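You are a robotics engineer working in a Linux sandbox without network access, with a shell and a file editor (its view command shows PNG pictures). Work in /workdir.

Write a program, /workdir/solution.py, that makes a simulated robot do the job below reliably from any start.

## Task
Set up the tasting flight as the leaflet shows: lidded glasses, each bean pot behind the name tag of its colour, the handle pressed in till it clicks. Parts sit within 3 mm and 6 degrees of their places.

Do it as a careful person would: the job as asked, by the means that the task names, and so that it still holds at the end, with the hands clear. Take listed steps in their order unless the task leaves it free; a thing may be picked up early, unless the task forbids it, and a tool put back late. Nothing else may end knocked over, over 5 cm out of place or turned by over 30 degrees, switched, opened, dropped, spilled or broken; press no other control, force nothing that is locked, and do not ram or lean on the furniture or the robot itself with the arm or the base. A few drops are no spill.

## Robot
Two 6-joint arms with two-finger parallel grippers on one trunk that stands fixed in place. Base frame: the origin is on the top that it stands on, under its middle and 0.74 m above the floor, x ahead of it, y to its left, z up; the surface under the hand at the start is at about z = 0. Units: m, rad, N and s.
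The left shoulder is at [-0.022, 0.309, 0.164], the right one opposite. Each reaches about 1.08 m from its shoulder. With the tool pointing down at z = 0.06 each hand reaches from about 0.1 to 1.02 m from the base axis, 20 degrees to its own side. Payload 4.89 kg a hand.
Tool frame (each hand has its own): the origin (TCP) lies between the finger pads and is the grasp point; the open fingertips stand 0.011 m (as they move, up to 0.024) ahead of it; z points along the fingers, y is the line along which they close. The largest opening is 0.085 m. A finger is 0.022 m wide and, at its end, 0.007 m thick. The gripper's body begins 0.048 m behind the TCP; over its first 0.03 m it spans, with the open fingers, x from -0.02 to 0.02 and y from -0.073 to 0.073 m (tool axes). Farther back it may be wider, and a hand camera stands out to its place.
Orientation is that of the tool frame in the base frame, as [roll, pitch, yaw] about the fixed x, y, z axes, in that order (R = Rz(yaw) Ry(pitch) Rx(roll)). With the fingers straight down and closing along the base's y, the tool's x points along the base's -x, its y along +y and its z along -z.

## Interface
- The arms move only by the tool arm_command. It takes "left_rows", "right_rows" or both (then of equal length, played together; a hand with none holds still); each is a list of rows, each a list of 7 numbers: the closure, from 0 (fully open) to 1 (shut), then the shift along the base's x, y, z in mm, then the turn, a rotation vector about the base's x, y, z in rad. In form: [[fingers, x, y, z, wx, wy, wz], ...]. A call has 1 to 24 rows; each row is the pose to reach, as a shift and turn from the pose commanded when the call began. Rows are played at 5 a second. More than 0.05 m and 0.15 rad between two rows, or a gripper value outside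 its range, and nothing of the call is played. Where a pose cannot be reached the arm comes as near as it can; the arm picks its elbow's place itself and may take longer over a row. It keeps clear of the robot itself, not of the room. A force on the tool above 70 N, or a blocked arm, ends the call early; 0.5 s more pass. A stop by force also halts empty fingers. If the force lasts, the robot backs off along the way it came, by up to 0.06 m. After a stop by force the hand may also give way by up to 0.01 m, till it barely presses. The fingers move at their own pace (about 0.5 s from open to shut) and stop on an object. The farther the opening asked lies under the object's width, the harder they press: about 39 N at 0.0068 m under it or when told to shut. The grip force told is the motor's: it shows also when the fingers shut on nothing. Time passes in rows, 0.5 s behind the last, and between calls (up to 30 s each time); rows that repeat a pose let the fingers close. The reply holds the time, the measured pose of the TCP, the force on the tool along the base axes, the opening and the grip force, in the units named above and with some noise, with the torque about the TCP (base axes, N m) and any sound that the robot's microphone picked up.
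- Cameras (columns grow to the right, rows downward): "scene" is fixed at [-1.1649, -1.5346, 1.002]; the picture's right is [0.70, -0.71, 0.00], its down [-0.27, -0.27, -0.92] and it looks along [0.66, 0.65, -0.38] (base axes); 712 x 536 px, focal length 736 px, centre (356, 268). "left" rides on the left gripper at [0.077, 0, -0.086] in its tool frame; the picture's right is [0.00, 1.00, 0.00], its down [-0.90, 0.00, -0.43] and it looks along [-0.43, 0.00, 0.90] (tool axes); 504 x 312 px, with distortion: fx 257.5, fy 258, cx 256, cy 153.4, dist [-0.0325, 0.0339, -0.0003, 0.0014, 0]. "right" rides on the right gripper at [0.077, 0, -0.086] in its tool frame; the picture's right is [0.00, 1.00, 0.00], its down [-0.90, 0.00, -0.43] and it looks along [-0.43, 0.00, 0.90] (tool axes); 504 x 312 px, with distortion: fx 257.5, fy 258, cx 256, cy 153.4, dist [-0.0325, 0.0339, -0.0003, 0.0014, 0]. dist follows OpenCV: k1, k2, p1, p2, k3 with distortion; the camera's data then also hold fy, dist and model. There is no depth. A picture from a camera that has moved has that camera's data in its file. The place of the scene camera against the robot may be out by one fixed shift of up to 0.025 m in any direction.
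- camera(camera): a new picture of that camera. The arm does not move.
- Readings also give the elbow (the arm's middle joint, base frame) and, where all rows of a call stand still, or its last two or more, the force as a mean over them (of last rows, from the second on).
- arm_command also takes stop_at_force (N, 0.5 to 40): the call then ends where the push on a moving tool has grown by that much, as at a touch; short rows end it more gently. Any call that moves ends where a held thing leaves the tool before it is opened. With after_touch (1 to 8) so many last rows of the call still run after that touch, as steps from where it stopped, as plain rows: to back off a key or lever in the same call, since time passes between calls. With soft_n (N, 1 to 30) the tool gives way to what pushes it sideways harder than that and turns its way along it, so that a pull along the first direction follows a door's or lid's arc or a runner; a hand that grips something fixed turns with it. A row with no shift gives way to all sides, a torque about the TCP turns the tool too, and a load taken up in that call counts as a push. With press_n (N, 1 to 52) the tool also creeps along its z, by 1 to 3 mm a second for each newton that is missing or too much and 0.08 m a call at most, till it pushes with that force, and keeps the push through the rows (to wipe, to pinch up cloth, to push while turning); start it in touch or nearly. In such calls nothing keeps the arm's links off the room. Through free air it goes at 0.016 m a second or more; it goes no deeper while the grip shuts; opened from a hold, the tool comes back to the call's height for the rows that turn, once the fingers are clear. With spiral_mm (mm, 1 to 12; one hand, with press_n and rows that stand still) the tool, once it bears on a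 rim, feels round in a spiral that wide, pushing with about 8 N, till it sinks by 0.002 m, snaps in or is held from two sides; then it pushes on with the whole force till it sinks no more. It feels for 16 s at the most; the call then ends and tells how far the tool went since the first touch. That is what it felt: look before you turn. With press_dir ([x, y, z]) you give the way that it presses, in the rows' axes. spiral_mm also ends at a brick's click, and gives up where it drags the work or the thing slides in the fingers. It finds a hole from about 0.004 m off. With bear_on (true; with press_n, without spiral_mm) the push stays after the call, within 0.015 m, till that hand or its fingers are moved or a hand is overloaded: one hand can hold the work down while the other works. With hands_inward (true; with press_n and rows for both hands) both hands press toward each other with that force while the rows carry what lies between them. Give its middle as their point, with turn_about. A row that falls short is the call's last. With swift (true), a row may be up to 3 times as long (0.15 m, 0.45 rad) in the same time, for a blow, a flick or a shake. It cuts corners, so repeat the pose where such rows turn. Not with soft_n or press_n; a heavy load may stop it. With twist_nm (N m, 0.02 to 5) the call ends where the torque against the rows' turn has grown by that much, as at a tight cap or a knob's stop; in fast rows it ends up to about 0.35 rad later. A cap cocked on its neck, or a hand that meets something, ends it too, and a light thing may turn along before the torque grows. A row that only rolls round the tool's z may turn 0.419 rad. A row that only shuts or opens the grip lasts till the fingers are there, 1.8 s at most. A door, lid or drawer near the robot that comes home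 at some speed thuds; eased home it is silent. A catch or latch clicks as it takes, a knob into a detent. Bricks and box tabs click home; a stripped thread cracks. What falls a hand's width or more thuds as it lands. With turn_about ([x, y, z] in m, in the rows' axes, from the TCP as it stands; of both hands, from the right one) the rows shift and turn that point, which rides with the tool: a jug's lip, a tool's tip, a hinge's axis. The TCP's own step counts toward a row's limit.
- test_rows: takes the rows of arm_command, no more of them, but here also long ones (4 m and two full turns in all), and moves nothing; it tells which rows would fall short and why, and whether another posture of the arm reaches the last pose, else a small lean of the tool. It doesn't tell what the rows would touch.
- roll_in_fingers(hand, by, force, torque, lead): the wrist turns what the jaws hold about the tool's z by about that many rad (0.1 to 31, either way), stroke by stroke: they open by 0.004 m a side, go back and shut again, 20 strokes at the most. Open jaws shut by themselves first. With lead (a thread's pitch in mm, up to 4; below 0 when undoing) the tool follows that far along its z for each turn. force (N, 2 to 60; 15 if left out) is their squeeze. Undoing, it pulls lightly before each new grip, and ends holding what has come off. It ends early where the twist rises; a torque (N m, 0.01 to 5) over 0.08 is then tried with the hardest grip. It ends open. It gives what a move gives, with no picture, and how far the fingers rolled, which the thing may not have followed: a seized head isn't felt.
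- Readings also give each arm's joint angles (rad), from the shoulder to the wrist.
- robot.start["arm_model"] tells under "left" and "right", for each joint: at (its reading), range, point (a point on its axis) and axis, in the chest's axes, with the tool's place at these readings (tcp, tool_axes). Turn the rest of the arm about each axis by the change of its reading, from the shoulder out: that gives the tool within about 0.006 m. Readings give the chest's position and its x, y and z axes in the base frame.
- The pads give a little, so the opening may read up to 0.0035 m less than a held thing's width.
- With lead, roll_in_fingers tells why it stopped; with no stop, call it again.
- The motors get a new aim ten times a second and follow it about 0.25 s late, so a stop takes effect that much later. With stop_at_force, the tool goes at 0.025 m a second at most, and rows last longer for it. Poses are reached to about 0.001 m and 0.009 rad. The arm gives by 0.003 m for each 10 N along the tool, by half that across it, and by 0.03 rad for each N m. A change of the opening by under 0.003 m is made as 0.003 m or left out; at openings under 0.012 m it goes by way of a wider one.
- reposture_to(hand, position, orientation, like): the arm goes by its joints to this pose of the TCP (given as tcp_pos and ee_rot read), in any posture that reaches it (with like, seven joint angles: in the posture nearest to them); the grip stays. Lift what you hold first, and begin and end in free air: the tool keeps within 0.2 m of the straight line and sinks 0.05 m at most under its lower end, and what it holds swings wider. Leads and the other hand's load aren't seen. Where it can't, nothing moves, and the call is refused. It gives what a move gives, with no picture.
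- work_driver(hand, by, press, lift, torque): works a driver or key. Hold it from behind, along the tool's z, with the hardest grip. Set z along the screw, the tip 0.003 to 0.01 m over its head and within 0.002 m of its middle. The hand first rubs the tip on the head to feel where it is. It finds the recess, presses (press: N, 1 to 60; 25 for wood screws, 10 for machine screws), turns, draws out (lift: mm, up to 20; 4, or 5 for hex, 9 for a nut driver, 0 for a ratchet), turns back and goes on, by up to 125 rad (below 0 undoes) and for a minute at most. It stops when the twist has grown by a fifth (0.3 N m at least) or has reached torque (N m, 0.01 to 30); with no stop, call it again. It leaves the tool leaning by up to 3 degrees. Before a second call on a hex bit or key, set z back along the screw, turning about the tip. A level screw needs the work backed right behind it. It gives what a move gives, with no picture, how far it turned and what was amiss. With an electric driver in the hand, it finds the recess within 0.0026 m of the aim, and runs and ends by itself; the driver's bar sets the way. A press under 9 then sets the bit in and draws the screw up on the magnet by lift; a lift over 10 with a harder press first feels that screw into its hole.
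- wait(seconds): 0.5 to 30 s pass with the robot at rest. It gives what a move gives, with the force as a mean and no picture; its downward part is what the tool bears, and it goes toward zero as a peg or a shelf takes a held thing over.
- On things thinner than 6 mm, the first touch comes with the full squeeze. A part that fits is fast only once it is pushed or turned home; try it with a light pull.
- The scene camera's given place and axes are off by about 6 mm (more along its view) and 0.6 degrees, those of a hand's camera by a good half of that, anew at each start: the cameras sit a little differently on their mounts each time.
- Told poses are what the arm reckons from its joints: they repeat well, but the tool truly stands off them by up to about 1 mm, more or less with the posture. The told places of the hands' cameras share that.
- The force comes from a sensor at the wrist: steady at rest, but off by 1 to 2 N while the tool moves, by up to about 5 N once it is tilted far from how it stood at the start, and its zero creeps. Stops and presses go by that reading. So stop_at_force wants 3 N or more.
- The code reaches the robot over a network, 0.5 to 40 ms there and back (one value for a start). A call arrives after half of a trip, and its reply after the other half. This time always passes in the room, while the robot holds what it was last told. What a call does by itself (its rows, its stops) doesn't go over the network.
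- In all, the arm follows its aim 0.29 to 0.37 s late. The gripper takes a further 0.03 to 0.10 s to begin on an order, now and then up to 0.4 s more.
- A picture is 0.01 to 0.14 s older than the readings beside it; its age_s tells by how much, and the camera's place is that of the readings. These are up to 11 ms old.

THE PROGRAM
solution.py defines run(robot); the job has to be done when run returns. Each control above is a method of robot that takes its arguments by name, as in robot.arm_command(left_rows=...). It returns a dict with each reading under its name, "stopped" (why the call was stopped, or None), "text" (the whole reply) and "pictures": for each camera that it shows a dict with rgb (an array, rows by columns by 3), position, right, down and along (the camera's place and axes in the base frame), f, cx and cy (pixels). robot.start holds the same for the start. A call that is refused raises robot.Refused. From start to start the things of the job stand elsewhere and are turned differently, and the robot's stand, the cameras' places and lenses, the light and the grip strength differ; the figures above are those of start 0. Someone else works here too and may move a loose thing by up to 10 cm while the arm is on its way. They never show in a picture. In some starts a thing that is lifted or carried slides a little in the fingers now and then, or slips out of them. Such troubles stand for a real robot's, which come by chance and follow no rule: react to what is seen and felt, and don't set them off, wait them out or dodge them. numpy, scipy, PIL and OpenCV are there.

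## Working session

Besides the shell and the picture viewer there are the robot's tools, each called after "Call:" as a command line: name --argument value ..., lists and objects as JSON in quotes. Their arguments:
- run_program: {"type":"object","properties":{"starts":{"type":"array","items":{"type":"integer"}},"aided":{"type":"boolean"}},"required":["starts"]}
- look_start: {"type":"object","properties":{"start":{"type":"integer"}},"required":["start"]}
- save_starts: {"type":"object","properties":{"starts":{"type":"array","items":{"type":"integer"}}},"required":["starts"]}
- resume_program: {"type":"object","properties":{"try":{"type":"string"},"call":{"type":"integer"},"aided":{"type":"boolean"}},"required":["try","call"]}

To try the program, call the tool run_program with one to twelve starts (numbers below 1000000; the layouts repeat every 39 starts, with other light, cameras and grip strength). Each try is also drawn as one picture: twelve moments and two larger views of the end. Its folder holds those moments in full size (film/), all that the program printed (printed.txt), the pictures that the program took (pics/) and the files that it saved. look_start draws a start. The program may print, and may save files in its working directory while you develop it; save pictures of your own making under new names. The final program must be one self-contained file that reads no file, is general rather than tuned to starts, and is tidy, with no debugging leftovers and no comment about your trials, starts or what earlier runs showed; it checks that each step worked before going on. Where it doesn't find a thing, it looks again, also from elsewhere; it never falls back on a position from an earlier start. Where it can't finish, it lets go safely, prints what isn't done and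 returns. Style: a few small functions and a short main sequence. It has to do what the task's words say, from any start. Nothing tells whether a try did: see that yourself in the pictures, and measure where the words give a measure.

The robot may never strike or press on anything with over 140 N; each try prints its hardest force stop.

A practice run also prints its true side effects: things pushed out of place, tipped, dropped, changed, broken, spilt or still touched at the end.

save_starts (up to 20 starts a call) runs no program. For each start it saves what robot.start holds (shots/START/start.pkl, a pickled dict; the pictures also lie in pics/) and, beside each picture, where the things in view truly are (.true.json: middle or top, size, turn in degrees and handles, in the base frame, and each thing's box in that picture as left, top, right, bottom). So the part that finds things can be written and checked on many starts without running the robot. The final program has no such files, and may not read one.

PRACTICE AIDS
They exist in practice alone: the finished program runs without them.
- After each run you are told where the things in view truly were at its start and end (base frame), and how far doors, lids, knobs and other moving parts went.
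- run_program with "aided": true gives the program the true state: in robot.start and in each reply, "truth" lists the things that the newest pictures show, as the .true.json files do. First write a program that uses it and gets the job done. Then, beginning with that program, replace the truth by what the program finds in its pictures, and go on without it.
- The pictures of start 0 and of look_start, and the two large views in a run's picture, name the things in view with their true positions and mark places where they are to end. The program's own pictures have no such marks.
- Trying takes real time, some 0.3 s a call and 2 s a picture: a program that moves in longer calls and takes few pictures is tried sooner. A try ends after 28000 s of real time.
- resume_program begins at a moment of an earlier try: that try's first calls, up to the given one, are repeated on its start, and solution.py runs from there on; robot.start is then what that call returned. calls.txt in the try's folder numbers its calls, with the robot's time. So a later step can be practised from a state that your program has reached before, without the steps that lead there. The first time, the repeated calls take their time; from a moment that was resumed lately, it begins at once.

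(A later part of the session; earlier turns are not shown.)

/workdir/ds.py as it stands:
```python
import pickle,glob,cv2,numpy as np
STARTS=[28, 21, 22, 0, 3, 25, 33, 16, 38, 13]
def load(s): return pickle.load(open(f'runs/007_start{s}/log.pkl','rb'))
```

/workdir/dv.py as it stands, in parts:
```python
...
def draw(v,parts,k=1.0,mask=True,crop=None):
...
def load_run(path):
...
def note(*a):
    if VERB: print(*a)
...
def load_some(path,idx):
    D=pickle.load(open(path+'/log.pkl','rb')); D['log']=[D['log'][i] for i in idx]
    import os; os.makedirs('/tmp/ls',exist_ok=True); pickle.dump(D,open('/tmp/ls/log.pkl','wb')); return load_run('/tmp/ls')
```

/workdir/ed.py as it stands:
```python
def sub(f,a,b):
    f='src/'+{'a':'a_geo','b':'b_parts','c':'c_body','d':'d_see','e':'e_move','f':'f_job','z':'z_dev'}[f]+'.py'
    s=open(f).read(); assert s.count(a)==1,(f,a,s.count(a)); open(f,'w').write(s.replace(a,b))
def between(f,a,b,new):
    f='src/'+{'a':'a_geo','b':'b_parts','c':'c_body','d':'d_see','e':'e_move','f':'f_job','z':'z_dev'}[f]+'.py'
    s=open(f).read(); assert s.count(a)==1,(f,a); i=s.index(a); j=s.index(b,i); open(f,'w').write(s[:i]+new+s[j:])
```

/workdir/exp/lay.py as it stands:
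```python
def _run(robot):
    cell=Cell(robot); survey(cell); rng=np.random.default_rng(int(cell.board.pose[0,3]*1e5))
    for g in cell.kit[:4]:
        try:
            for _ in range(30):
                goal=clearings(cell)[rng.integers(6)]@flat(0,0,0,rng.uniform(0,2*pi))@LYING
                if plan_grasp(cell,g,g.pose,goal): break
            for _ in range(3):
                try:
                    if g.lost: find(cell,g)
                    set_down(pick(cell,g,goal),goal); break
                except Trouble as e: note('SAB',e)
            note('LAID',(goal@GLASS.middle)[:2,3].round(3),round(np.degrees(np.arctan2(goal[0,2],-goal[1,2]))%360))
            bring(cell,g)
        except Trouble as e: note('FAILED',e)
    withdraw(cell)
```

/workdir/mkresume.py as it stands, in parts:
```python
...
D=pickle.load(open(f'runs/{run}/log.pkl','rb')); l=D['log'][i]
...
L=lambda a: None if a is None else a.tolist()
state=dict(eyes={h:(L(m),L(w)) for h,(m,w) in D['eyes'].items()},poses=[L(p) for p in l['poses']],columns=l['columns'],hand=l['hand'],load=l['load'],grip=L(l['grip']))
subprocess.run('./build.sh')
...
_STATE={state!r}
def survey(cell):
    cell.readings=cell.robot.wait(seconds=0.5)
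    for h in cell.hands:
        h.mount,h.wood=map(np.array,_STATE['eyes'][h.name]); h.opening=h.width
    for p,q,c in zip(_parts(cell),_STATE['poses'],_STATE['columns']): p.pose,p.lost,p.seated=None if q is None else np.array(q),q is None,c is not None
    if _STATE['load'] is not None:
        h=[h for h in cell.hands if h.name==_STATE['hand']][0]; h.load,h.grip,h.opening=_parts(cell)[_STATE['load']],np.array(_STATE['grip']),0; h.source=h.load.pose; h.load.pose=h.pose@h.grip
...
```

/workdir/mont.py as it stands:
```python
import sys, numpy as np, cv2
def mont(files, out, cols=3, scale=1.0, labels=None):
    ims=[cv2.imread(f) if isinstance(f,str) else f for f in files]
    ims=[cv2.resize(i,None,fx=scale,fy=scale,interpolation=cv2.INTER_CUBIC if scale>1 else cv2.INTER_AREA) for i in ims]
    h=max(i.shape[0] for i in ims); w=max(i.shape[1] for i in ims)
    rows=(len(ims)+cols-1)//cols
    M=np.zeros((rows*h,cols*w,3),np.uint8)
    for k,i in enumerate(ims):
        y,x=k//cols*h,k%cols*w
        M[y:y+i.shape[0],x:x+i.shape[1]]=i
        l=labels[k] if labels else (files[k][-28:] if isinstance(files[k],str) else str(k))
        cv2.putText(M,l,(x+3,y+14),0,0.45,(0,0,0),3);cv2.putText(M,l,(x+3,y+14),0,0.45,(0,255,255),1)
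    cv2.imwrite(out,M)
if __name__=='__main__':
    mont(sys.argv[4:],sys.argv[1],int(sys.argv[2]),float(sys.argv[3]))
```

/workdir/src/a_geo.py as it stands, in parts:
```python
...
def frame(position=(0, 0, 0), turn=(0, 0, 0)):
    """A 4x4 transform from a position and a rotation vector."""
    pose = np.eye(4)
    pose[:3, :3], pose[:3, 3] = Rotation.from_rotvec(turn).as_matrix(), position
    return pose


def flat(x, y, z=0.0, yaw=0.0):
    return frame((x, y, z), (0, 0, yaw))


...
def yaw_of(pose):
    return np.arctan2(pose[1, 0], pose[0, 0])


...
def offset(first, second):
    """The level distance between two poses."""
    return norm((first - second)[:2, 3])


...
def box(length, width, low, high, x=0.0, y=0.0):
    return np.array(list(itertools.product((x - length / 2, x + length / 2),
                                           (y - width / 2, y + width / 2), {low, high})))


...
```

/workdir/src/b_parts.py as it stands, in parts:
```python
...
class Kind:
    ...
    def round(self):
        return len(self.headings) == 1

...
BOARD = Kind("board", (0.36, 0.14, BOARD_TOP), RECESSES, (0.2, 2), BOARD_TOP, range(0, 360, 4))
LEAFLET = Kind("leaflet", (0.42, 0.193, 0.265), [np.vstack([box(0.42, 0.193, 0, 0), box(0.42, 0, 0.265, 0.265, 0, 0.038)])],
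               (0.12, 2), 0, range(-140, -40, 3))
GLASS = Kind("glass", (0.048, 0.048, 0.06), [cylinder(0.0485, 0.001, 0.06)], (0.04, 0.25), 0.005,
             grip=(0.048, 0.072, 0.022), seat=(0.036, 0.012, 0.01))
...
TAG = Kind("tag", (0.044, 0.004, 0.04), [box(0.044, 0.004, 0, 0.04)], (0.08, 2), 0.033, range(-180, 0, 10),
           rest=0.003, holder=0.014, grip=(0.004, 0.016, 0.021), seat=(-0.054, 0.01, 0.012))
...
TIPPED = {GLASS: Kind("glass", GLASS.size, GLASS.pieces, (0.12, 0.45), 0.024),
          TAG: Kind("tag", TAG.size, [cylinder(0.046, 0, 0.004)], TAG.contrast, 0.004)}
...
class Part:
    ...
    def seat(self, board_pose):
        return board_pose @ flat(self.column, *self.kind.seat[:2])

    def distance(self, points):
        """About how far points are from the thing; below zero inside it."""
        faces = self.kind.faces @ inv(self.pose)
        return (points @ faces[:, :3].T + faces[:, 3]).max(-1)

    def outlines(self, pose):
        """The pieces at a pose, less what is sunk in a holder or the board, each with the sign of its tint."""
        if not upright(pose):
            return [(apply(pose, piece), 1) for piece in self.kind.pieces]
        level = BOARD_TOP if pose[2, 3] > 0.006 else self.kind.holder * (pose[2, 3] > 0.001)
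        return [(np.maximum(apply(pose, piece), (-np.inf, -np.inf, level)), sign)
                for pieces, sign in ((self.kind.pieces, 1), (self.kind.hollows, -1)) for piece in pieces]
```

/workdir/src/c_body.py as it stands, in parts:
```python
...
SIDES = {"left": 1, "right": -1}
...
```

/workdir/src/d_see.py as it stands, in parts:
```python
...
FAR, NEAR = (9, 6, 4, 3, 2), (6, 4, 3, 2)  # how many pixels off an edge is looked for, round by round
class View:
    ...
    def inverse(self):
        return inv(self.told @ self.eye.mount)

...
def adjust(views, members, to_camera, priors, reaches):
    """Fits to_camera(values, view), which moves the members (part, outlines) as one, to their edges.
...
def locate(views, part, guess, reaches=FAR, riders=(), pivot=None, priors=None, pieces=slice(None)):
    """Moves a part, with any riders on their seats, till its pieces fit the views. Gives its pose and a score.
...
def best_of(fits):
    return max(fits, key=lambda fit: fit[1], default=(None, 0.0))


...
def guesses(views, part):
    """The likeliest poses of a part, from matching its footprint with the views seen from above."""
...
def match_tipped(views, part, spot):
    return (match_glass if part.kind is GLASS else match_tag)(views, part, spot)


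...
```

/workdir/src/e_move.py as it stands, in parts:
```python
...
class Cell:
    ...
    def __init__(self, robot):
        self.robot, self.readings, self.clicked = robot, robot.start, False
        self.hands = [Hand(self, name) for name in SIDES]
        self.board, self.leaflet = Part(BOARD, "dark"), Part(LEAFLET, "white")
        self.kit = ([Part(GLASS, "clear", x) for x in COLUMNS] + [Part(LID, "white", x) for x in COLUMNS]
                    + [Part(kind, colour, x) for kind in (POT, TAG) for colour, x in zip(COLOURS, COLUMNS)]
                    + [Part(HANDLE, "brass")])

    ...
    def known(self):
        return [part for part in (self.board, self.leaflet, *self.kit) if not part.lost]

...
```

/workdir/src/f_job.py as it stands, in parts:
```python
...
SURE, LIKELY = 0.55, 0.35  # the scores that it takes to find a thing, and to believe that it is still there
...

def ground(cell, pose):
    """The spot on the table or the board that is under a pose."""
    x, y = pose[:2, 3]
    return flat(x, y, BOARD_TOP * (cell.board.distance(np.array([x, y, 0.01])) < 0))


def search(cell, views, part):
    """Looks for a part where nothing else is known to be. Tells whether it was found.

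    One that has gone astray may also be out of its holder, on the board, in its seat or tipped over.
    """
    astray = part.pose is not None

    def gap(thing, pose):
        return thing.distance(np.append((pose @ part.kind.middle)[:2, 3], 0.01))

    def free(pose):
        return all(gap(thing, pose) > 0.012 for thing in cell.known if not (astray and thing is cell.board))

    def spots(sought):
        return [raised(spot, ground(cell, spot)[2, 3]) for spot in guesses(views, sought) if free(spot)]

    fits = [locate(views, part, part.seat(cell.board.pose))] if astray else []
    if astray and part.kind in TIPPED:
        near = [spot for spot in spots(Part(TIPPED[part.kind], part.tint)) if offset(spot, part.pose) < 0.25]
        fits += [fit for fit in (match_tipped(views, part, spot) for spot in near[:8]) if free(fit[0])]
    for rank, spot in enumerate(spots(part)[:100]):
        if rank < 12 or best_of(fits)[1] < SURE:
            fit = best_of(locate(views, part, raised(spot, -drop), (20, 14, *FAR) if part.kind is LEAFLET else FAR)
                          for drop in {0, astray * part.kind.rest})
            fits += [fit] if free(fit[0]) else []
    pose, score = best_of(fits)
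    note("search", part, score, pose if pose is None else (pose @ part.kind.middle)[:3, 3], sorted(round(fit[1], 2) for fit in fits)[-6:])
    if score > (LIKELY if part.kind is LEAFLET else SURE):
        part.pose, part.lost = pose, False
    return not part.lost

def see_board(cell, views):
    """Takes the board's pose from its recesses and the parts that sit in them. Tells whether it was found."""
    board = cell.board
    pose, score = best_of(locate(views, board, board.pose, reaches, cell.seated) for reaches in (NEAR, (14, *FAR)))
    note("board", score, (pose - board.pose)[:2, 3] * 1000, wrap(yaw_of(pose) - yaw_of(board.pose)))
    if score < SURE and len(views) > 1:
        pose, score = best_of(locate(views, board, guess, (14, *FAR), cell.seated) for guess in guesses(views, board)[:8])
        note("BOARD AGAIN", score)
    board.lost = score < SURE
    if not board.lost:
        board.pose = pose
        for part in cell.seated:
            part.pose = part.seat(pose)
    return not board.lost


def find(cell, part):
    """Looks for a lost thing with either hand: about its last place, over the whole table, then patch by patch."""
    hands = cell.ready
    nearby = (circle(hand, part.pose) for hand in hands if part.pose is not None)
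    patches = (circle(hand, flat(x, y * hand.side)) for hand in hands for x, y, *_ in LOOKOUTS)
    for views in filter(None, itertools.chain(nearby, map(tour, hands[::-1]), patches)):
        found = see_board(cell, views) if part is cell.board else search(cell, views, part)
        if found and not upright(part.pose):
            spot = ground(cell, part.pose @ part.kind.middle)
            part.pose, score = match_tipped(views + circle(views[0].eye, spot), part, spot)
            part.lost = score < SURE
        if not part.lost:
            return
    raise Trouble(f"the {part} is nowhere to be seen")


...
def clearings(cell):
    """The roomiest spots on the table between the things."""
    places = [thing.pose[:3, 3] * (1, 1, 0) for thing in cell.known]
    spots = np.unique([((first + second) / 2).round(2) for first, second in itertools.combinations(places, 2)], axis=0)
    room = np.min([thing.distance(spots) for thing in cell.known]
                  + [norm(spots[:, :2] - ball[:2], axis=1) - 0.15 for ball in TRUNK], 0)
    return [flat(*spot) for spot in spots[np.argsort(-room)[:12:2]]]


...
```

View /workdir/v/a.png

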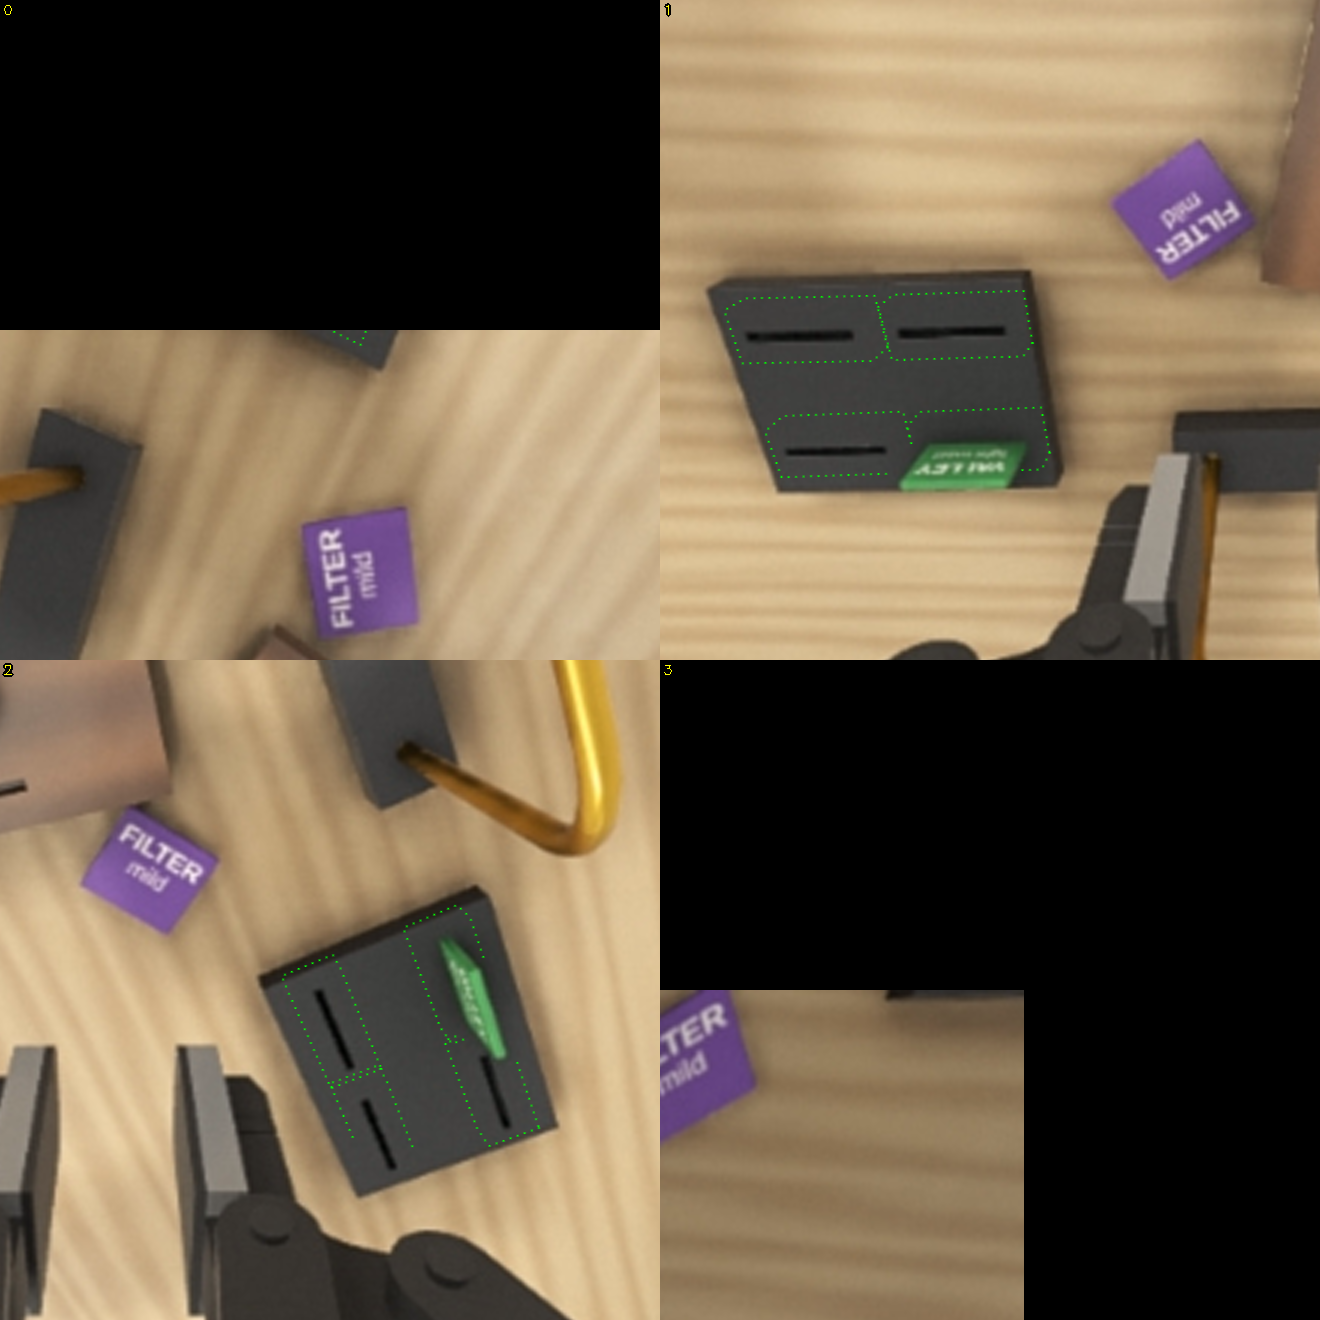

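```bash
cd /workdir && python3 - <<'E'
from ed import *
sub('b','''GLASS = Kind("glass", (0.048''','''RACK = Kind("rack", (0.136, 0.104, 0.014), [], (), 0, range(-180, 0))
GLASS = Kind("glass", (0.048''')
sub('e','''        self.board, self.leaflet = Part(BOARD, "dark"), Part(LEAFLET, "white")''','''        self.board, self.leaflet, self.rack = Part(BOARD, "dark"), Part(LEAFLET, "white"), Part(RACK, "dark")''')
sub('e','(self.board, self.leaflet, *self.kit)','(self.board, self.leaflet, self.rack, *self.kit)')
between('f','def ground(','def see_board','''def ground(cell, pose):
    """The spot under a pose, on the table, the board or the rack."""
    spot = np.append(pose[:2, 3], 0.01)
    under = [thing.kind.size[2] for thing in cell.known if thing in (cell.board, cell.rack) and thing.distance(spot) < 0]
    return flat(*spot[:2], max(under, default=0), yaw_of(pose))


def search(cell, views, part):
    """Looks for a part where nothing else is known to be. Tells whether it was found.

    One that has gone astray may also be out of its holder, on the board, in its seat or tipped over.
    """
    astray = part.pose is not None
    others = [thing for thing in cell.known if thing is not cell.rack and not (astray and thing is cell.board)]

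    def free(pose):
        return all(thing.distance(np.append((pose @ part.kind.middle)[:2, 3], 0.01)) > 0.012 for thing in others)

    fits = [locate(views, part, part.seat(cell.board.pose))] if astray else []
    if astray and part.kind in TIPPED:
        near = [spot for spot in guesses(views, Part(TIPPED[part.kind], part.tint)) if free(spot) and offset(spot, part.pose) < 0.25]
        fits += [fit for fit in (match_tipped(views, part, ground(cell, spot)) for spot in near[:8]) if free(fit[0])]
    for rank, spot in zip(range(100), filter(free, guesses(views, part))):
        if rank < 12 or best_of(fits)[1] < SURE:
            fit = best_of(locate(views, part, guess, (20, 14, *FAR) if part.kind is LEAFLET else FAR)
                          for guess in ([spot, ground(cell, spot)] if astray else [spot]))
            fits += [fit] if free(fit[0]) else []
    pose, score = best_of(fits)
    note("search", part, score, pose if pose is None else (pose @ part.kind.middle)[:3, 3], sorted(round(fit[1], 2) for fit in fits)[-6:])
    if score > (LIKELY if part.kind is LEAFLET else SURE):
        part.pose, part.lost = pose, False
    return not part.lost


''')
sub('f','''                find(cell, part)


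# ---------------------------------------------------------------- picking''','''                find(cell, part)
    tags = [part.pose for part in cell.known if part.kind is TAG]
    if tags:
        cell.rack.pose, cell.rack.lost = flat(*np.mean(tags, 0)[:2, 3], 0, yaw_of(tags[0])), False


# ---------------------------------------------------------------- picking''')
sub('f','np.argsort(-room)[:12:2]','np.argsort(-room)[:12:3]')
E
python3 - <<'E'
s=open('/workdir/mkresume.py').read()
s=s.replace("state=dict(","first=next(x for x in D['log'] if all(p is not None for p in x['poses'][14:18]))\nstate=dict(tags=[L(p) for p in first['poses'][14:18]],")
s=s.replace("    if _STATE['load'] is not None:","    tags=np.array(_STATE['tags']); cell.rack.pose,cell.rack.lost=flat(*tags.mean(0)[:2,3],0,yaw_of(tags[0])),False\n    if _STATE['load'] is not None:")
open('/workdir/mkresume.py','w').write(s)
E
cat > t60.py <<'E'
from dv import *
V=load_some('runs/028_start42',[20,106,107])
tags=[p.pose for p in V[0].P[14:18]]; RACK.pieces=[box(.136,.104,0,.014)]
hs=[Part(RACK,'dark',0,flat(*np.mean(tags, 0)[:2, 3], 0, yaw_of(tags[0])))]
mont([draw(v,hs,2,False,(np.array([0.43,-0.41,0.002]),200)) for v in V[1:]],'v/a.png',2,1)
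E
python3 t60.py; python3 mkresume.py 028_start42 105
```

```text
call 463 hand right load None time 573.6
```

View /workdir/v/a.png

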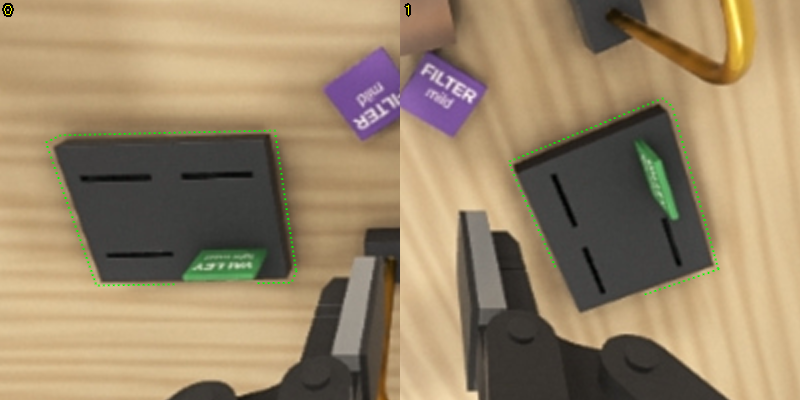

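```bash
cd /workdir && sed -i 's/(0.136, 0.104, 0.014)/(0.134, 0.102, 0.014)/' src/b_parts.py && cat > exp/ft.py <<'E'

_survey = survey
def survey(cell):
    _survey(cell); cell.kit[14].pose = flat(0.35, -0.27, 0.1)
E
python3 mkresume.py 028_start42 105 exp/ft.py; ls runs | tail -14
```

```text
call 463 hand right load None time 573.6
024_start94
025_start74
026_start74
027_start111
028_start113
028_start150
028_start39
028_start40
028_start42
028_start43
028_start44
028_start45
028_start46
028_start47
```

Call:
resume_program --try "028_start42" --call 463

```text
start 42: the program ran to its end; ended at 948 s after 254 calls; force stops 0; side effects: none; picture: runs/029_start42/film.png
truly, at the start (base frame, m): flight board middle [0.206, -0.171, 0.011], turned -8.0 degrees; tasting glass middle [0.123, 0.06, 0.03], turned -108.0 degrees; aroma lid middle [0.392, 0.12, 0.014], turned -96.0 degrees; red bean pot middle [0.338, -0.331, 0.016], turned -79.0 degrees; red name tag middle [0.412, -0.456, 0.023], turned -85.0 degrees; aroma lid middle [0.327, 0.215, 0.014], turned -90.0 degrees; orange bean pot middle [0.321, -0.401, 0.016], turned -8.0 degrees; orange name tag middle [0.467, -0.451, 0.023], turned -85.0 degrees; tasting glass middle [0.234, -0.014, 0.03], turned -77.0 degrees; aroma lid middle [0.461, 0.138, 0.014], turned -85.0 degrees; purple bean pot middle [0.345, -0.467, 0.016], turned 40.0 degrees; purple name tag middle [0.406, -0.392, 0.023], turned -85.0 degrees; tasting glass middle [0.223, 0.174, 0.03], turned -76.0 degrees; aroma lid middle [0.439, 0.227, 0.014], turned -75.0 degrees; green name tag middle [0.462, -0.387, 0.023], turned -85.0 degrees; carry handle middle [0.446, -0.119, 0.085], turned -85.0 degrees
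truly, at the end (base frame, m): flight board middle [0.206, -0.171, 0.011], turned -8.0 degrees; tasting glass middle [0.176, -0.13, 0.042], turned -24.0 degrees; aroma lid middle [0.176, -0.13, 0.079], turned -150.0 degrees; red bean pot middle [0.1, -0.173, 0.029], turned 71.0 degrees; tasting glass middle [0.315, -0.15, 0.042], turned -162.0 degrees; aroma lid middle [0.107, -0.12, 0.079], turned -90.0 degrees; orange bean pot middle [0.169, -0.183, 0.029], turned 115.0 degrees; orange name tag middle [0.164, -0.219, 0.03], turned -8.0 degrees; tasting glass middle [0.245, -0.14, 0.042], turned -48.0 degrees; aroma lid middle [0.246, -0.14, 0.079], turned -116.0 degrees; purple bean pot middle [0.238, -0.193, 0.029], turned 128.0 degrees; purple name tag middle [0.233, -0.229, 0.03], turned -8.0 degrees; tasting glass middle [0.108, -0.12, 0.042], turned -135.0 degrees; aroma lid middle [0.315, -0.15, 0.079], turned -120.0 degrees; green bean pot middle [0.307, -0.202, 0.029], turned 25.0 degrees; green name tag middle [0.302, -0.239, 0.03], turned -8.0 degrees
[596 p6] STAND [0.34   0.03   0.0035] False 4.74
[670 p13] STAND [ 0.29 -0.06  0.  ] True 2.48
[744 p20] TROUBLE purple tag there is no room to stand the purple tag up
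[921 p49] PRESSED snap [-0.1475  0.2701 -2.5833] [-8.9, -8.6, 51.8]
The tasting flight is set up.
left 0 real 748 cpu 49 sim 948.5
```

```bash
cd /workdir && grep -v "fallen 0 0" runs/029_start42/notes.txt | cut -c1-200 | head -64; cat > t60.py <<'E'
from dv import *
V=load_some('runs/029_start42',range(6,26))
mont([draw(v,[p for p in v.P[16:17] if p.pose is not None],0.75,False) for v in V],'v/a.png',4,1)
E
python3 t60.py
```

```text
[585 p3] fallen 0.953 0.969 [ 0.3527 -0.2981  0.0031] [-0.0301 -0.9993  0.0243] -0.915
[585 p3] search purple tag 0.953 [ 0.3527 -0.2981  0.002 ] [(0.11), (0.13), (0.15), (0.32), (0.37), (0.95)]
[596 p6] fallen 0.948 0.967 [ 0.3526 -0.298   0.0031] [ 0.0231 -0.9993  0.0299] -0.919
[596 p6] STAND [0.34   0.03   0.0035] False 4.74
[620 p7] confirm purple tag 0.848 [ 0.9841 -0.9868] 0.00319 [ 0.3463 -0.3026  0.1032  2.221   0.002 ]
[627 p7] shut 0.04 [ 0.9362 -0.5317  0.346 ] [ 0.0054 -0.0004 -0.0037]
[643 p7] down [ 0.211   0.6    -1.3024] [-0.0056 -0.003   0.0066] [0.341  0.042  0.0246 3.1416 0.    ]
[658 p10] fallen 0.949 0.971 [0.3382 0.0416 0.0036] [ 0.0656 -0.9978  0.0123] 0.0121
[658 p10] search purple tag 0.949 [0.3384 0.0418 0.002 ] [(0.0), (0.0), (0.0), (0.29), (0.29), (0.95)]
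[670 p13] fallen 0.95 0.969 [0.3382 0.0417 0.0034] [ 0.0605 -0.9981  0.015 ] 0.0102
[670 p13] STAND [ 0.29 -0.06  0.  ] True 2.48
[685 p14] confirm purple tag 0.756 [ 0.5671 -3.1982] -0.00341 [ 0.3375  0.0599  0.1037  1.58   -0.665 ]
[692 p14] shut 0.0442 [-0.1202 -0.1028  0.3618] [-0.0021  0.0051  0.0033]
[715 p14] down [ 0.2    -0.1992 -3.6887] [-0.0002 -0.001  -0.002 ] [ 0.29   -0.0374  0.0387 -1.5708  0.9008]
[732 p17] search purple tag 0.873 [ 0.2886 -0.0599  0.0229] [(0.19), (0.22), (0.34), (0.34), (0.79), (0.87)]
[744 p20] TROUBLE purple tag there is no room to stand the purple tag up
[763 p23] search purple tag 0.878 [ 0.2889 -0.0602  0.0226] [(0.17), (0.25), (0.33), (0.37), (0.8), (0.88)]
[777 p27] confirm purple tag 0.91 [ 1.2355 -0.5333] -0.0136 [ 0.2897 -0.0607  0.1253 -0.0031 -0.012 ]
[784 p27] shut 0.0038 [0.0235 0.2754 0.2511] [-0.0033 -0.0032  0.003 ]
[787 p28] load 0.781 [-0.3201 -0.0186  0.    ] 0 None
[795 p29] load 0.861 [0.537  0.2421 0.    ] 0 None
[795 p29] board 0.831 [0.3394 0.4566] -0.0036
[799 p30] load 0.896 [-0.0394 -0.1494  0.    ] 0 None
[799 p30] board 0.685 [0.1074 0.1209] 0.00884
[803 p30] down [-0.0915 -0.0541  0.5009] [ 0.0012 -0.0032 -0.0053] [ 0.2323 -0.2289  0.0556  3.0093 -0.    ]
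[806 p31] board 0.84 [-0.3104 -0.268 ] -0.00583
[806 p31] check purple tag 0.974 [-0.3342 -0.0015]
[811 p32] confirm green tag 0.948 [0.0927 1.5397] -0.0129 [ 0.4626 -0.3908  0.1292  1.6741  0.149 ]
[815 p33] confirm green tag 0.531 [ 0.1582 -0.0069] 0.0113 [ 0.4617 -0.3892  0.0524  1.6559  0.148 ]
[818 p33] shut 0.0038 [-0.0126 -0.0214 -0.5298] [-0.0019 -0.0008 -0.0016]
[821 p34] load 0.734 [0.1239 0.0444 0.    ] 0 None
[826 p35] load 0.804 [ 0.0072 -0.2765  0.    ] 0 None
[826 p35] board 0.877 [0.0611 0.5188] -0.0105
[830 p36] load 0.783 [-0.2871  0.3731  0.    ] 0 None
[830 p36] board 0.776 [0.0445 0.1912] 0.00148
[834 p36] down [-0.4307 -0.0136  0.1026] [ 0.0029 -0.0045  0.    ] [ 0.304  -0.2397  0.0562  2.9944  0.15  ]
[837 p37] board 0.839 [-0.1692 -0.0508] -0.00346
[837 p37] check green tag 0.972 [ 0.2921 -0.3133]
[849 p40] board 0.817 [ 0.0813 -1.0818] 0.0118
[849 p40] check lid 0.851 [-0.4339 -0.289 ]
[849 p40] check lid 0.887 [-0.2384  0.0209]
[849 p40] check lid 0.9 [0.2668 0.2583]
[849 p40] check lid 0.946 [-0.1592 -0.5181]
[849 p40] check red pot 0.898 [0.5264 0.5545]
[849 p40] check orange pot 0.866 [0.46   0.8851]
[849 p40] check purple pot 0.847 [-0.322   0.4821]
[849 p40] check green pot 0.871 [-0.0325  0.5948]
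[849 p40] check red tag 0.962 [-0.0527 -0.0755]
[849 p40] check orange tag 0.9 [ 0.6018 -0.5089]
[849 p40] check purple tag 0.878 [0.3829 0.0111]
[849 p40] check green tag 0.719 [-0.594   0.1436]
[853 p41] confirm handle 0.7 [ 0.0216 -0.5518] 0.00631 [ 0.4459 -0.1154  0.2415 -1.487   0.604 ]
[857 p42] confirm handle 0.85 [-0.0678  2.0287] -0.00486 [ 0.4471 -0.1154  0.1635 -1.4806  0.6003]
[860 p42] shut 0.0218 [-0.6477  0.2258  0.1784] [-0.0004  0.0012 -0.0006]
[863 p43] handle 0 0.03 0.954 -1.04e-14 [ 2.3203  4.4189 -0.9989]
[867 p44] handle 0 0.03 0.958 3.47e-14 [ 5.3209  4.5916 -1.1014]
[867 p44] board 0.825 [ 0.5086 -1.4936] -0.0121
[870 p45] handle 0 0.03 0.964 2.16e-14 [-0.78    0.6146 -0.1741]
[870 p45] board 0.818 [-0.013   1.8096] 0.0135
[875 p45] down 0 [-0.129  -0.2757 14.4685] [-0.0047  0.0004  0.0025]
[877 p45] twist 0.000458 14.5 3.21 12.1 0
[878 p45] twist 0.000353 14.3 1.8 8.7 0
[879 p46] handle 0 0.03 0.982 -5.03e-14 [-3.4883  7.5842 -2.1551]
[884 p46] down 0 [ 0.2092 -0.2377 14.0075] [0.0032 0.0008 0.002 ]
```

View /workdir/v/a.png

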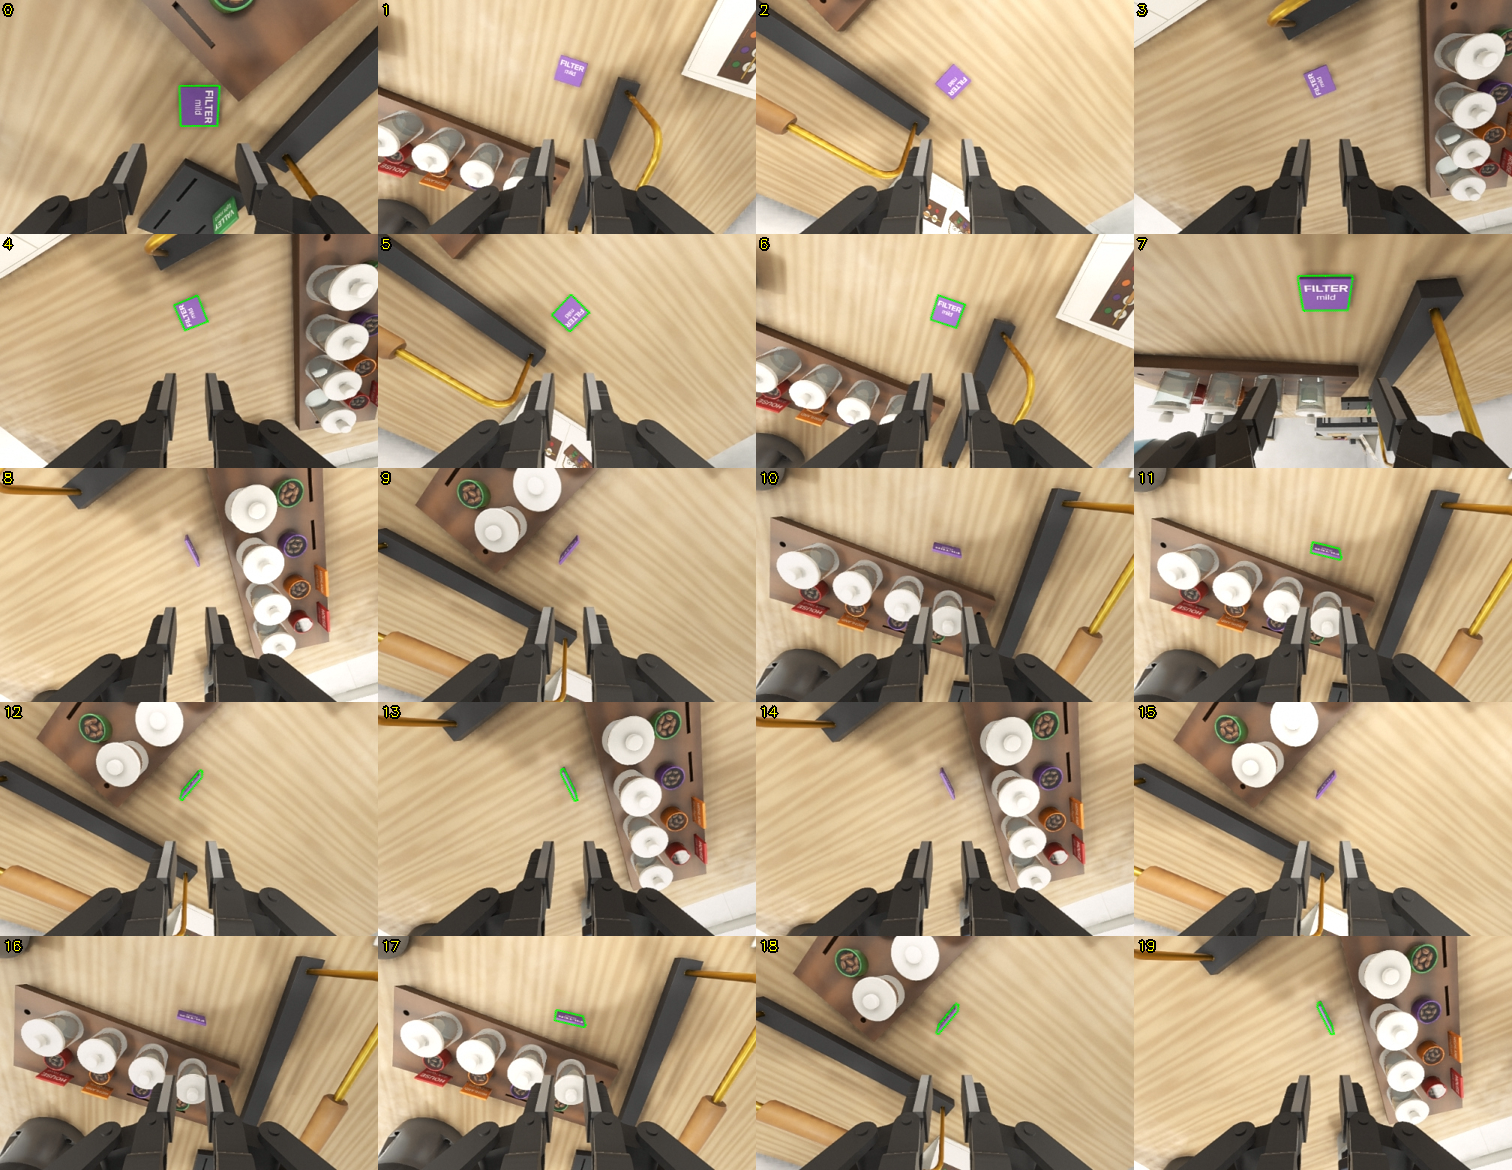

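```bash
cd /workdir && tail -n +60 runs/029_start42/notes.txt | grep -v -e "fallen 0 0" -e check | tail -22 | cut -c1-150; grep calibrated runs/028*/notes.txt | cut -d/ -f2,3 | tr '\n' ' '; cat > t64.py <<'E'
from dv import *
import sys
def bundle(views,board,free):
    back=inv(board.pose); inverses={v:v.inverse() for v in views}
    def to_camera(x,v):
        K=np.eye(4)
        if free: K[0,0]+=x[9]; K[1,1]+=x[10]; K[0,2]=x[11]; K[1,2]=x[12]
        return K@frame(x[3:6],x[6:9])@inverses[v]@board.pose@flat(*x[:2],0,x[2])@back
    return adjust(views,[(board,board.outlines(board.pose))],to_camera,[.02,.02,.1]+[.005]*3+[.01]*3+[.02]*4*free,(6,4,3,2,2))
for run in sys.argv[1:]:
    V=load_run('runs/'+run)
    for h in SIDES:
        vs=[v for v in V[14:] if v.hand==h and v.P[0].pose is not None]; b=vs[-1].P[0]
        vs=[v for v in vs if offset(v.P[0].pose,b.pose)<.003]
        if offset(V[15].P[0].pose,b.pose)<.003: vs+=[v for v in V[:14] if v.hand==h]
        for free in (0,1):
            x,s=bundle(vs,b,free); print(run,h,len(vs),round(s,3),(x[3:]*1000).round(1))
E
python3 t64.py 028_start42 028_start43 028_start44
```

```text
[867 p44] handle 0 0.03 0.958 3.47e-14 [ 5.3209  4.5916 -1.1014]
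[867 p44] board 0.825 [ 0.5086 -1.4936] -0.0121
[870 p45] handle 0 0.03 0.964 2.16e-14 [-0.78    0.6146 -0.1741]
[870 p45] board 0.818 [-0.013   1.8096] 0.0135
[875 p45] down 0 [-0.129  -0.2757 14.4685] [-0.0047  0.0004  0.0025]
[877 p45] twist 0.000458 14.5 3.21 12.1 0
[878 p45] twist 0.000353 14.3 1.8 8.7 0
[879 p46] handle 0 0.03 0.982 -5.03e-14 [-3.4883  7.5842 -2.1551]
[884 p46] down 0 [ 0.2092 -0.2377 14.0075] [0.0032 0.0008 0.002 ]
[885 p46] twist 0.00287 14.2 2.04 8.8 0
[886 p46] twist 0.00271 14.1 3.13 9.4 0
[888 p46] twist 0.00313 14.1 2.55 12.1 0
[890 p46] twist 0.0267 11.9 6.3 9.5 0
[892 p47] handle 0 0.03 0.967 -1.78e-14 [-1.5396 18.5616 -5.2285]
[896 p47] down 0 [-0.0631  0.2721 14.4723] [-0.0037 -0.0019 -0.0025]
[897 p47] twist -0.003 14.1 1.1 8.9 0
[898 p48] handle 0 0.03 0.969 -5.03e-14 [-70.1259 -30.944    7.3055]
[904 p48] down 0 [ 1.417  -0.8929  1.8666] [-0.0027 -0.0034 -0.0026]
[905 p48] ended [ 1.7243 -0.7736  1.9634] [-0.0008 -0.0052 -0.0025] [-0.7039  0.7103 11.5   ]
[910 p49] board 0.718 [-0.0637  0.1012] -0.00622
[921 p49] PRESSED snap [-0.1475  0.2701 -2.5833] [-8.9, -8.6, 51.8]
[935 p52] board 0.768 [-0.2347 -0.4241] 0.00394
028_start113/notes.txt:[33 p7] calibrated 0.965 028_start113/notes.txt:[75 p14] calibrated 0.963 028_start150/notes.txt:[34 p7] calibrated 0.963 028_start150/notes.txt:[74 p14] calibrated 0.972 028_start39/notes.txt:[32 p7] calibrated 0.967 028_start39/notes.txt:[73 p14] calibrated 0.97 028_start40/notes.txt:[31 p7] calibrated 0.96 028_start40/notes.txt:[71 p14] calibrated 0.968 028_start42/notes.txt:[33 p7] calibrated 0.967 028_start42/notes.txt:[73 p14] calibrated 0.966 028_start43/notes.txt:[34 p7] calibrated 0.965 028_start43/notes.txt:[77 p14] calibrated 0.968 028_start44/notes.txt:[32 p7] calibrated 0.964 028_start44/notes.txt:[75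 p14] calibrated 0.965 028_start45/notes.txt:[32 p7] calibrated 0.967 028_start45/notes.txt:[73 p14] calibrated 0.965 028_start46/notes.txt:[32 p7] calibrated 0.971 028_start46/notes.txt:[73 p14] calibrated 0.965 028_start47/notes.txt:[32 p7] calibrated 0.974 028_start47/notes.txt:[74 p14] calibrated 0.972 028_start42 left 105 0.958 [-0.2 -0.1 -0.2 -0.6  0.6  0.1]
028_start42 left 105 0.961 [-0.2 -0.1  0.2 -0.5  1.9  0.1  2.4  1.4 -1.4  0.3]
028_start42 right 163 0.937 [ 0.2  0.7  0.1  2.1 -0.7  0.2]
028_start42 right 163 0.939 [ 0.3  0.7  0.3  1.4  0.4  0.1  1.5  1.6 -1.9 -0.8]
028_start43 left 60 0.956 [ 0.   0.2  0.1  0.2 -0.5 -0.5]
028_start43 left 60 0.956 [ 0.1  0.2  0.2 -0.5  0.1 -0.5  1.3  1.1 -0.8 -1. ]
028_start43 right 42 0.912 [-0.2  0.3 -0.   0.3  0.3  0.8]
028_start43 right 42 0.912 [ 0.1  0.2 -0.9 -2.   1.   0.6 -4.5 -2.8 -1.3 -3.2]
028_start44 left 77 0.763 [ 0.2 -0.6 -0.7 -3.1 -0.3  0.5]
028_start44 left 77 0.768 [ 0.2 -0.7 -1.   2.5 -0.6  0.3 -3.5 -2.3  0.6  6.6]
028_start44 right 53 0.818 [ 0.5  0.1 -0.2  0.2 -1.4 -0.2]
028_start44 right 53 0.819 [ 0.7  0.1  0.1 -0.2 -1.  -0.1  1.7  1.  -1.4 -0.5]
```

```bash
cd /workdir && sed -i 's/^    for h in SIDES:/    for h in {v.hand for v in V}:/' t64.py; python3 t64.py 029_start42; grep " board" runs/028_start42/notes.txt | tail -22 | cut -c1-80; for s in 39 40 43 44 45 46 113 150; do echo $s; grep " board" runs/028_start$s/notes.txt | tail -5 | cut -c1-80; done; cat > t60.py <<'E'
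from dv import *
V=load_some('runs/029_start42',[37,38,39,43,44,48])
b=flat(0.206,-0.171,0,np.radians(-8.0))
mont([draw(v,[v.P[0]]+[p for p in v.P if p.seated],1.5,True) for v in V],'v/a.png',2,1)
E
python3 t60.py
```

```text
029_start42 right 52 0.954 [ 0.3  0.3 -0.3  0.4 -0.4 -1.1]
029_start42 right 52 0.957 [ 0.5 -0.1  0.5  1.1 -0.2 -1.3  3.2  2.4 -0.9  2. ]
[330 p60] board 0.925 [-0.3783 -0.0483] -0.000505
[355 p64] board 0.909 [0.4816 0.8117] -0.00516
[358 p65] board 0.867 [-0.1493  0.0309] 0.000421
[364 p66] board 0.918 [ 0.2589 -0.4076] -0.00143
[385 p70] board 0.925 [-0.3647 -0.3347] 0.00598
[389 p71] board 0.894 [0.1735 0.5724] 0.00037
[396 p72] board 0.881 [-0.6717 -0.6134] -0.000728
[418 p76] board 0.892 [ 0.3852 -0.003 ] 0.000165
[422 p77] board 0.84 [0.0988 0.4744] 0.000257
[429 p78] board 0.872 [-0.1169 -0.4048] 0.000502
[449 p82] board 0.87 [ 0.0156 -0.0187] -0.000788
[453 p83] board 0.828 [0.3462 0.423 ] -0.00166
[460 p84] board 0.854 [-0.3206  0.0104] 0.00196
[479 p88] board 0.846 [ 0.0246 -0.6159] -0.000165
[484 p89] board 0.79 [0.3499 0.1782] -0.000597
[490 p90] board 0.832 [-0.4369 -0.0109] -0.000532
[511 p94] board 0.817 [-0.0482  0.1321] 0.00204
[515 p95] board 0.683 [-0.135   0.1033] -0.00047
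[522 p96] board 0.779 [ 0.0294 -0.09  ] -0.000841
[542 p100] board 0.81 [0.3571 0.2917] 0.00427
[546 p101] board 0.663 [-0.0582 -0.0256] 0.0021
[553 p102] board 0.79 [-0.0855 -0.1932] -0.00287
39
[699 p113] board 0.811 [ 0.3302 -0.6137] -0.000435
[720 p117] board 0.862 [-0.0136 -0.064 ] -0.00116
[723 p118] board 0.851 [-0.5467  0.2201] 0.00261
[733 p119] board 0.743 [-0.805  -0.4467] 0.0035
[758 p122] board 0.726 [1.1381 0.4162] -0.0063
40
[597 p113] board 0.82 [0.1948 0.1926] -0.000564
[612 p117] board 0.84 [0.0094 0.2047] -0.00439
[615 p118] board 0.868 [ 0.2808 -0.3258] 0.0106
[628 p119] board 0.655 [-0.7146  0.3245] -0.0026
[651 p122] board 0.72 [ 0.3771 -0.2375] -0.00367
43
[718 p113] board 0.823 [ 0.2656 -0.105 ] -0.00362
[738 p117] board 0.837 [-0.2607 -0.6525] 0.00124
[742 p118] board 0.856 [0.1218 0.455 ] 0.0023
[752 p119] board 0.732 [-0.9939 -0.1874] 0.00257
[778 p122] board 0.721 [0.9611 0.4459] -0.0048
44
[732 p121] board 0.833 [ 0.1246 -0.2696] -0.000134
[747 p125] board 0.826 [0.868  0.0726] 0.00158
[751 p126] board 0.906 [-1.0154 -0.2391] 0.00179
[761 p127] board 0.736 [-0.4377  0.0952] -0.000216
[786 p130] board 0.733 [0.4643 0.2123] -0.00409
45
[682 p117] board 0.818 [ 0.3356 -0.053 ] -0.000261
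[697 p121] board 0.83 [0.0526 0.1741] 0.000863
[700 p122] board 0.927 [0.3638 0.2494] 0.00283
[727 p125] board 0.729 [-0.2555 -0.6646] -0.000881
[751 p128] board 0.728 [-0.0868  0.3111] -0.00261
46
[673 p117] board 0.836 [-0.1691  0.3417] 0.000787
[693 p121] board 0.85 [ 0.7499 -0.6566] -0.00702
[696 p122] board 0.859 [-0.3782  0.3215] 0.0042
[708 p123] board 0.789 [-0.609  -0.4238] 0.00622
[733 p126] board 0.758 [0.142  0.6565] -0.00439
113
[642 p113] board 0.778 [-0.4921  0.114 ] -0.0058
[664 p117] board 0.863 [ 0.3662 -0.3222] 0.00116
[668 p118] board 0.852 [-0.4795 -0.2406] -0.00215
[678 p119] board 0.792 [0.3985 0.0741] 0.00127
[702 p122] board 0.734 [-0.0015  0.5125] -0.00204
150
[702 p125] board 0.774 [ 0.0451 -0.0319] 0.00153
[746 p129] board 0.73 [ 0.1462 -0.5422] 0.00109
[750 p130] board 0.792 [-0.4513 -0.7042] 0.000112
[761 p131] board 0.692 [0.5615 0.4242] -0.0035
[784 p134] board 0.727 [-0.4968  0.6056] 0.00254
```

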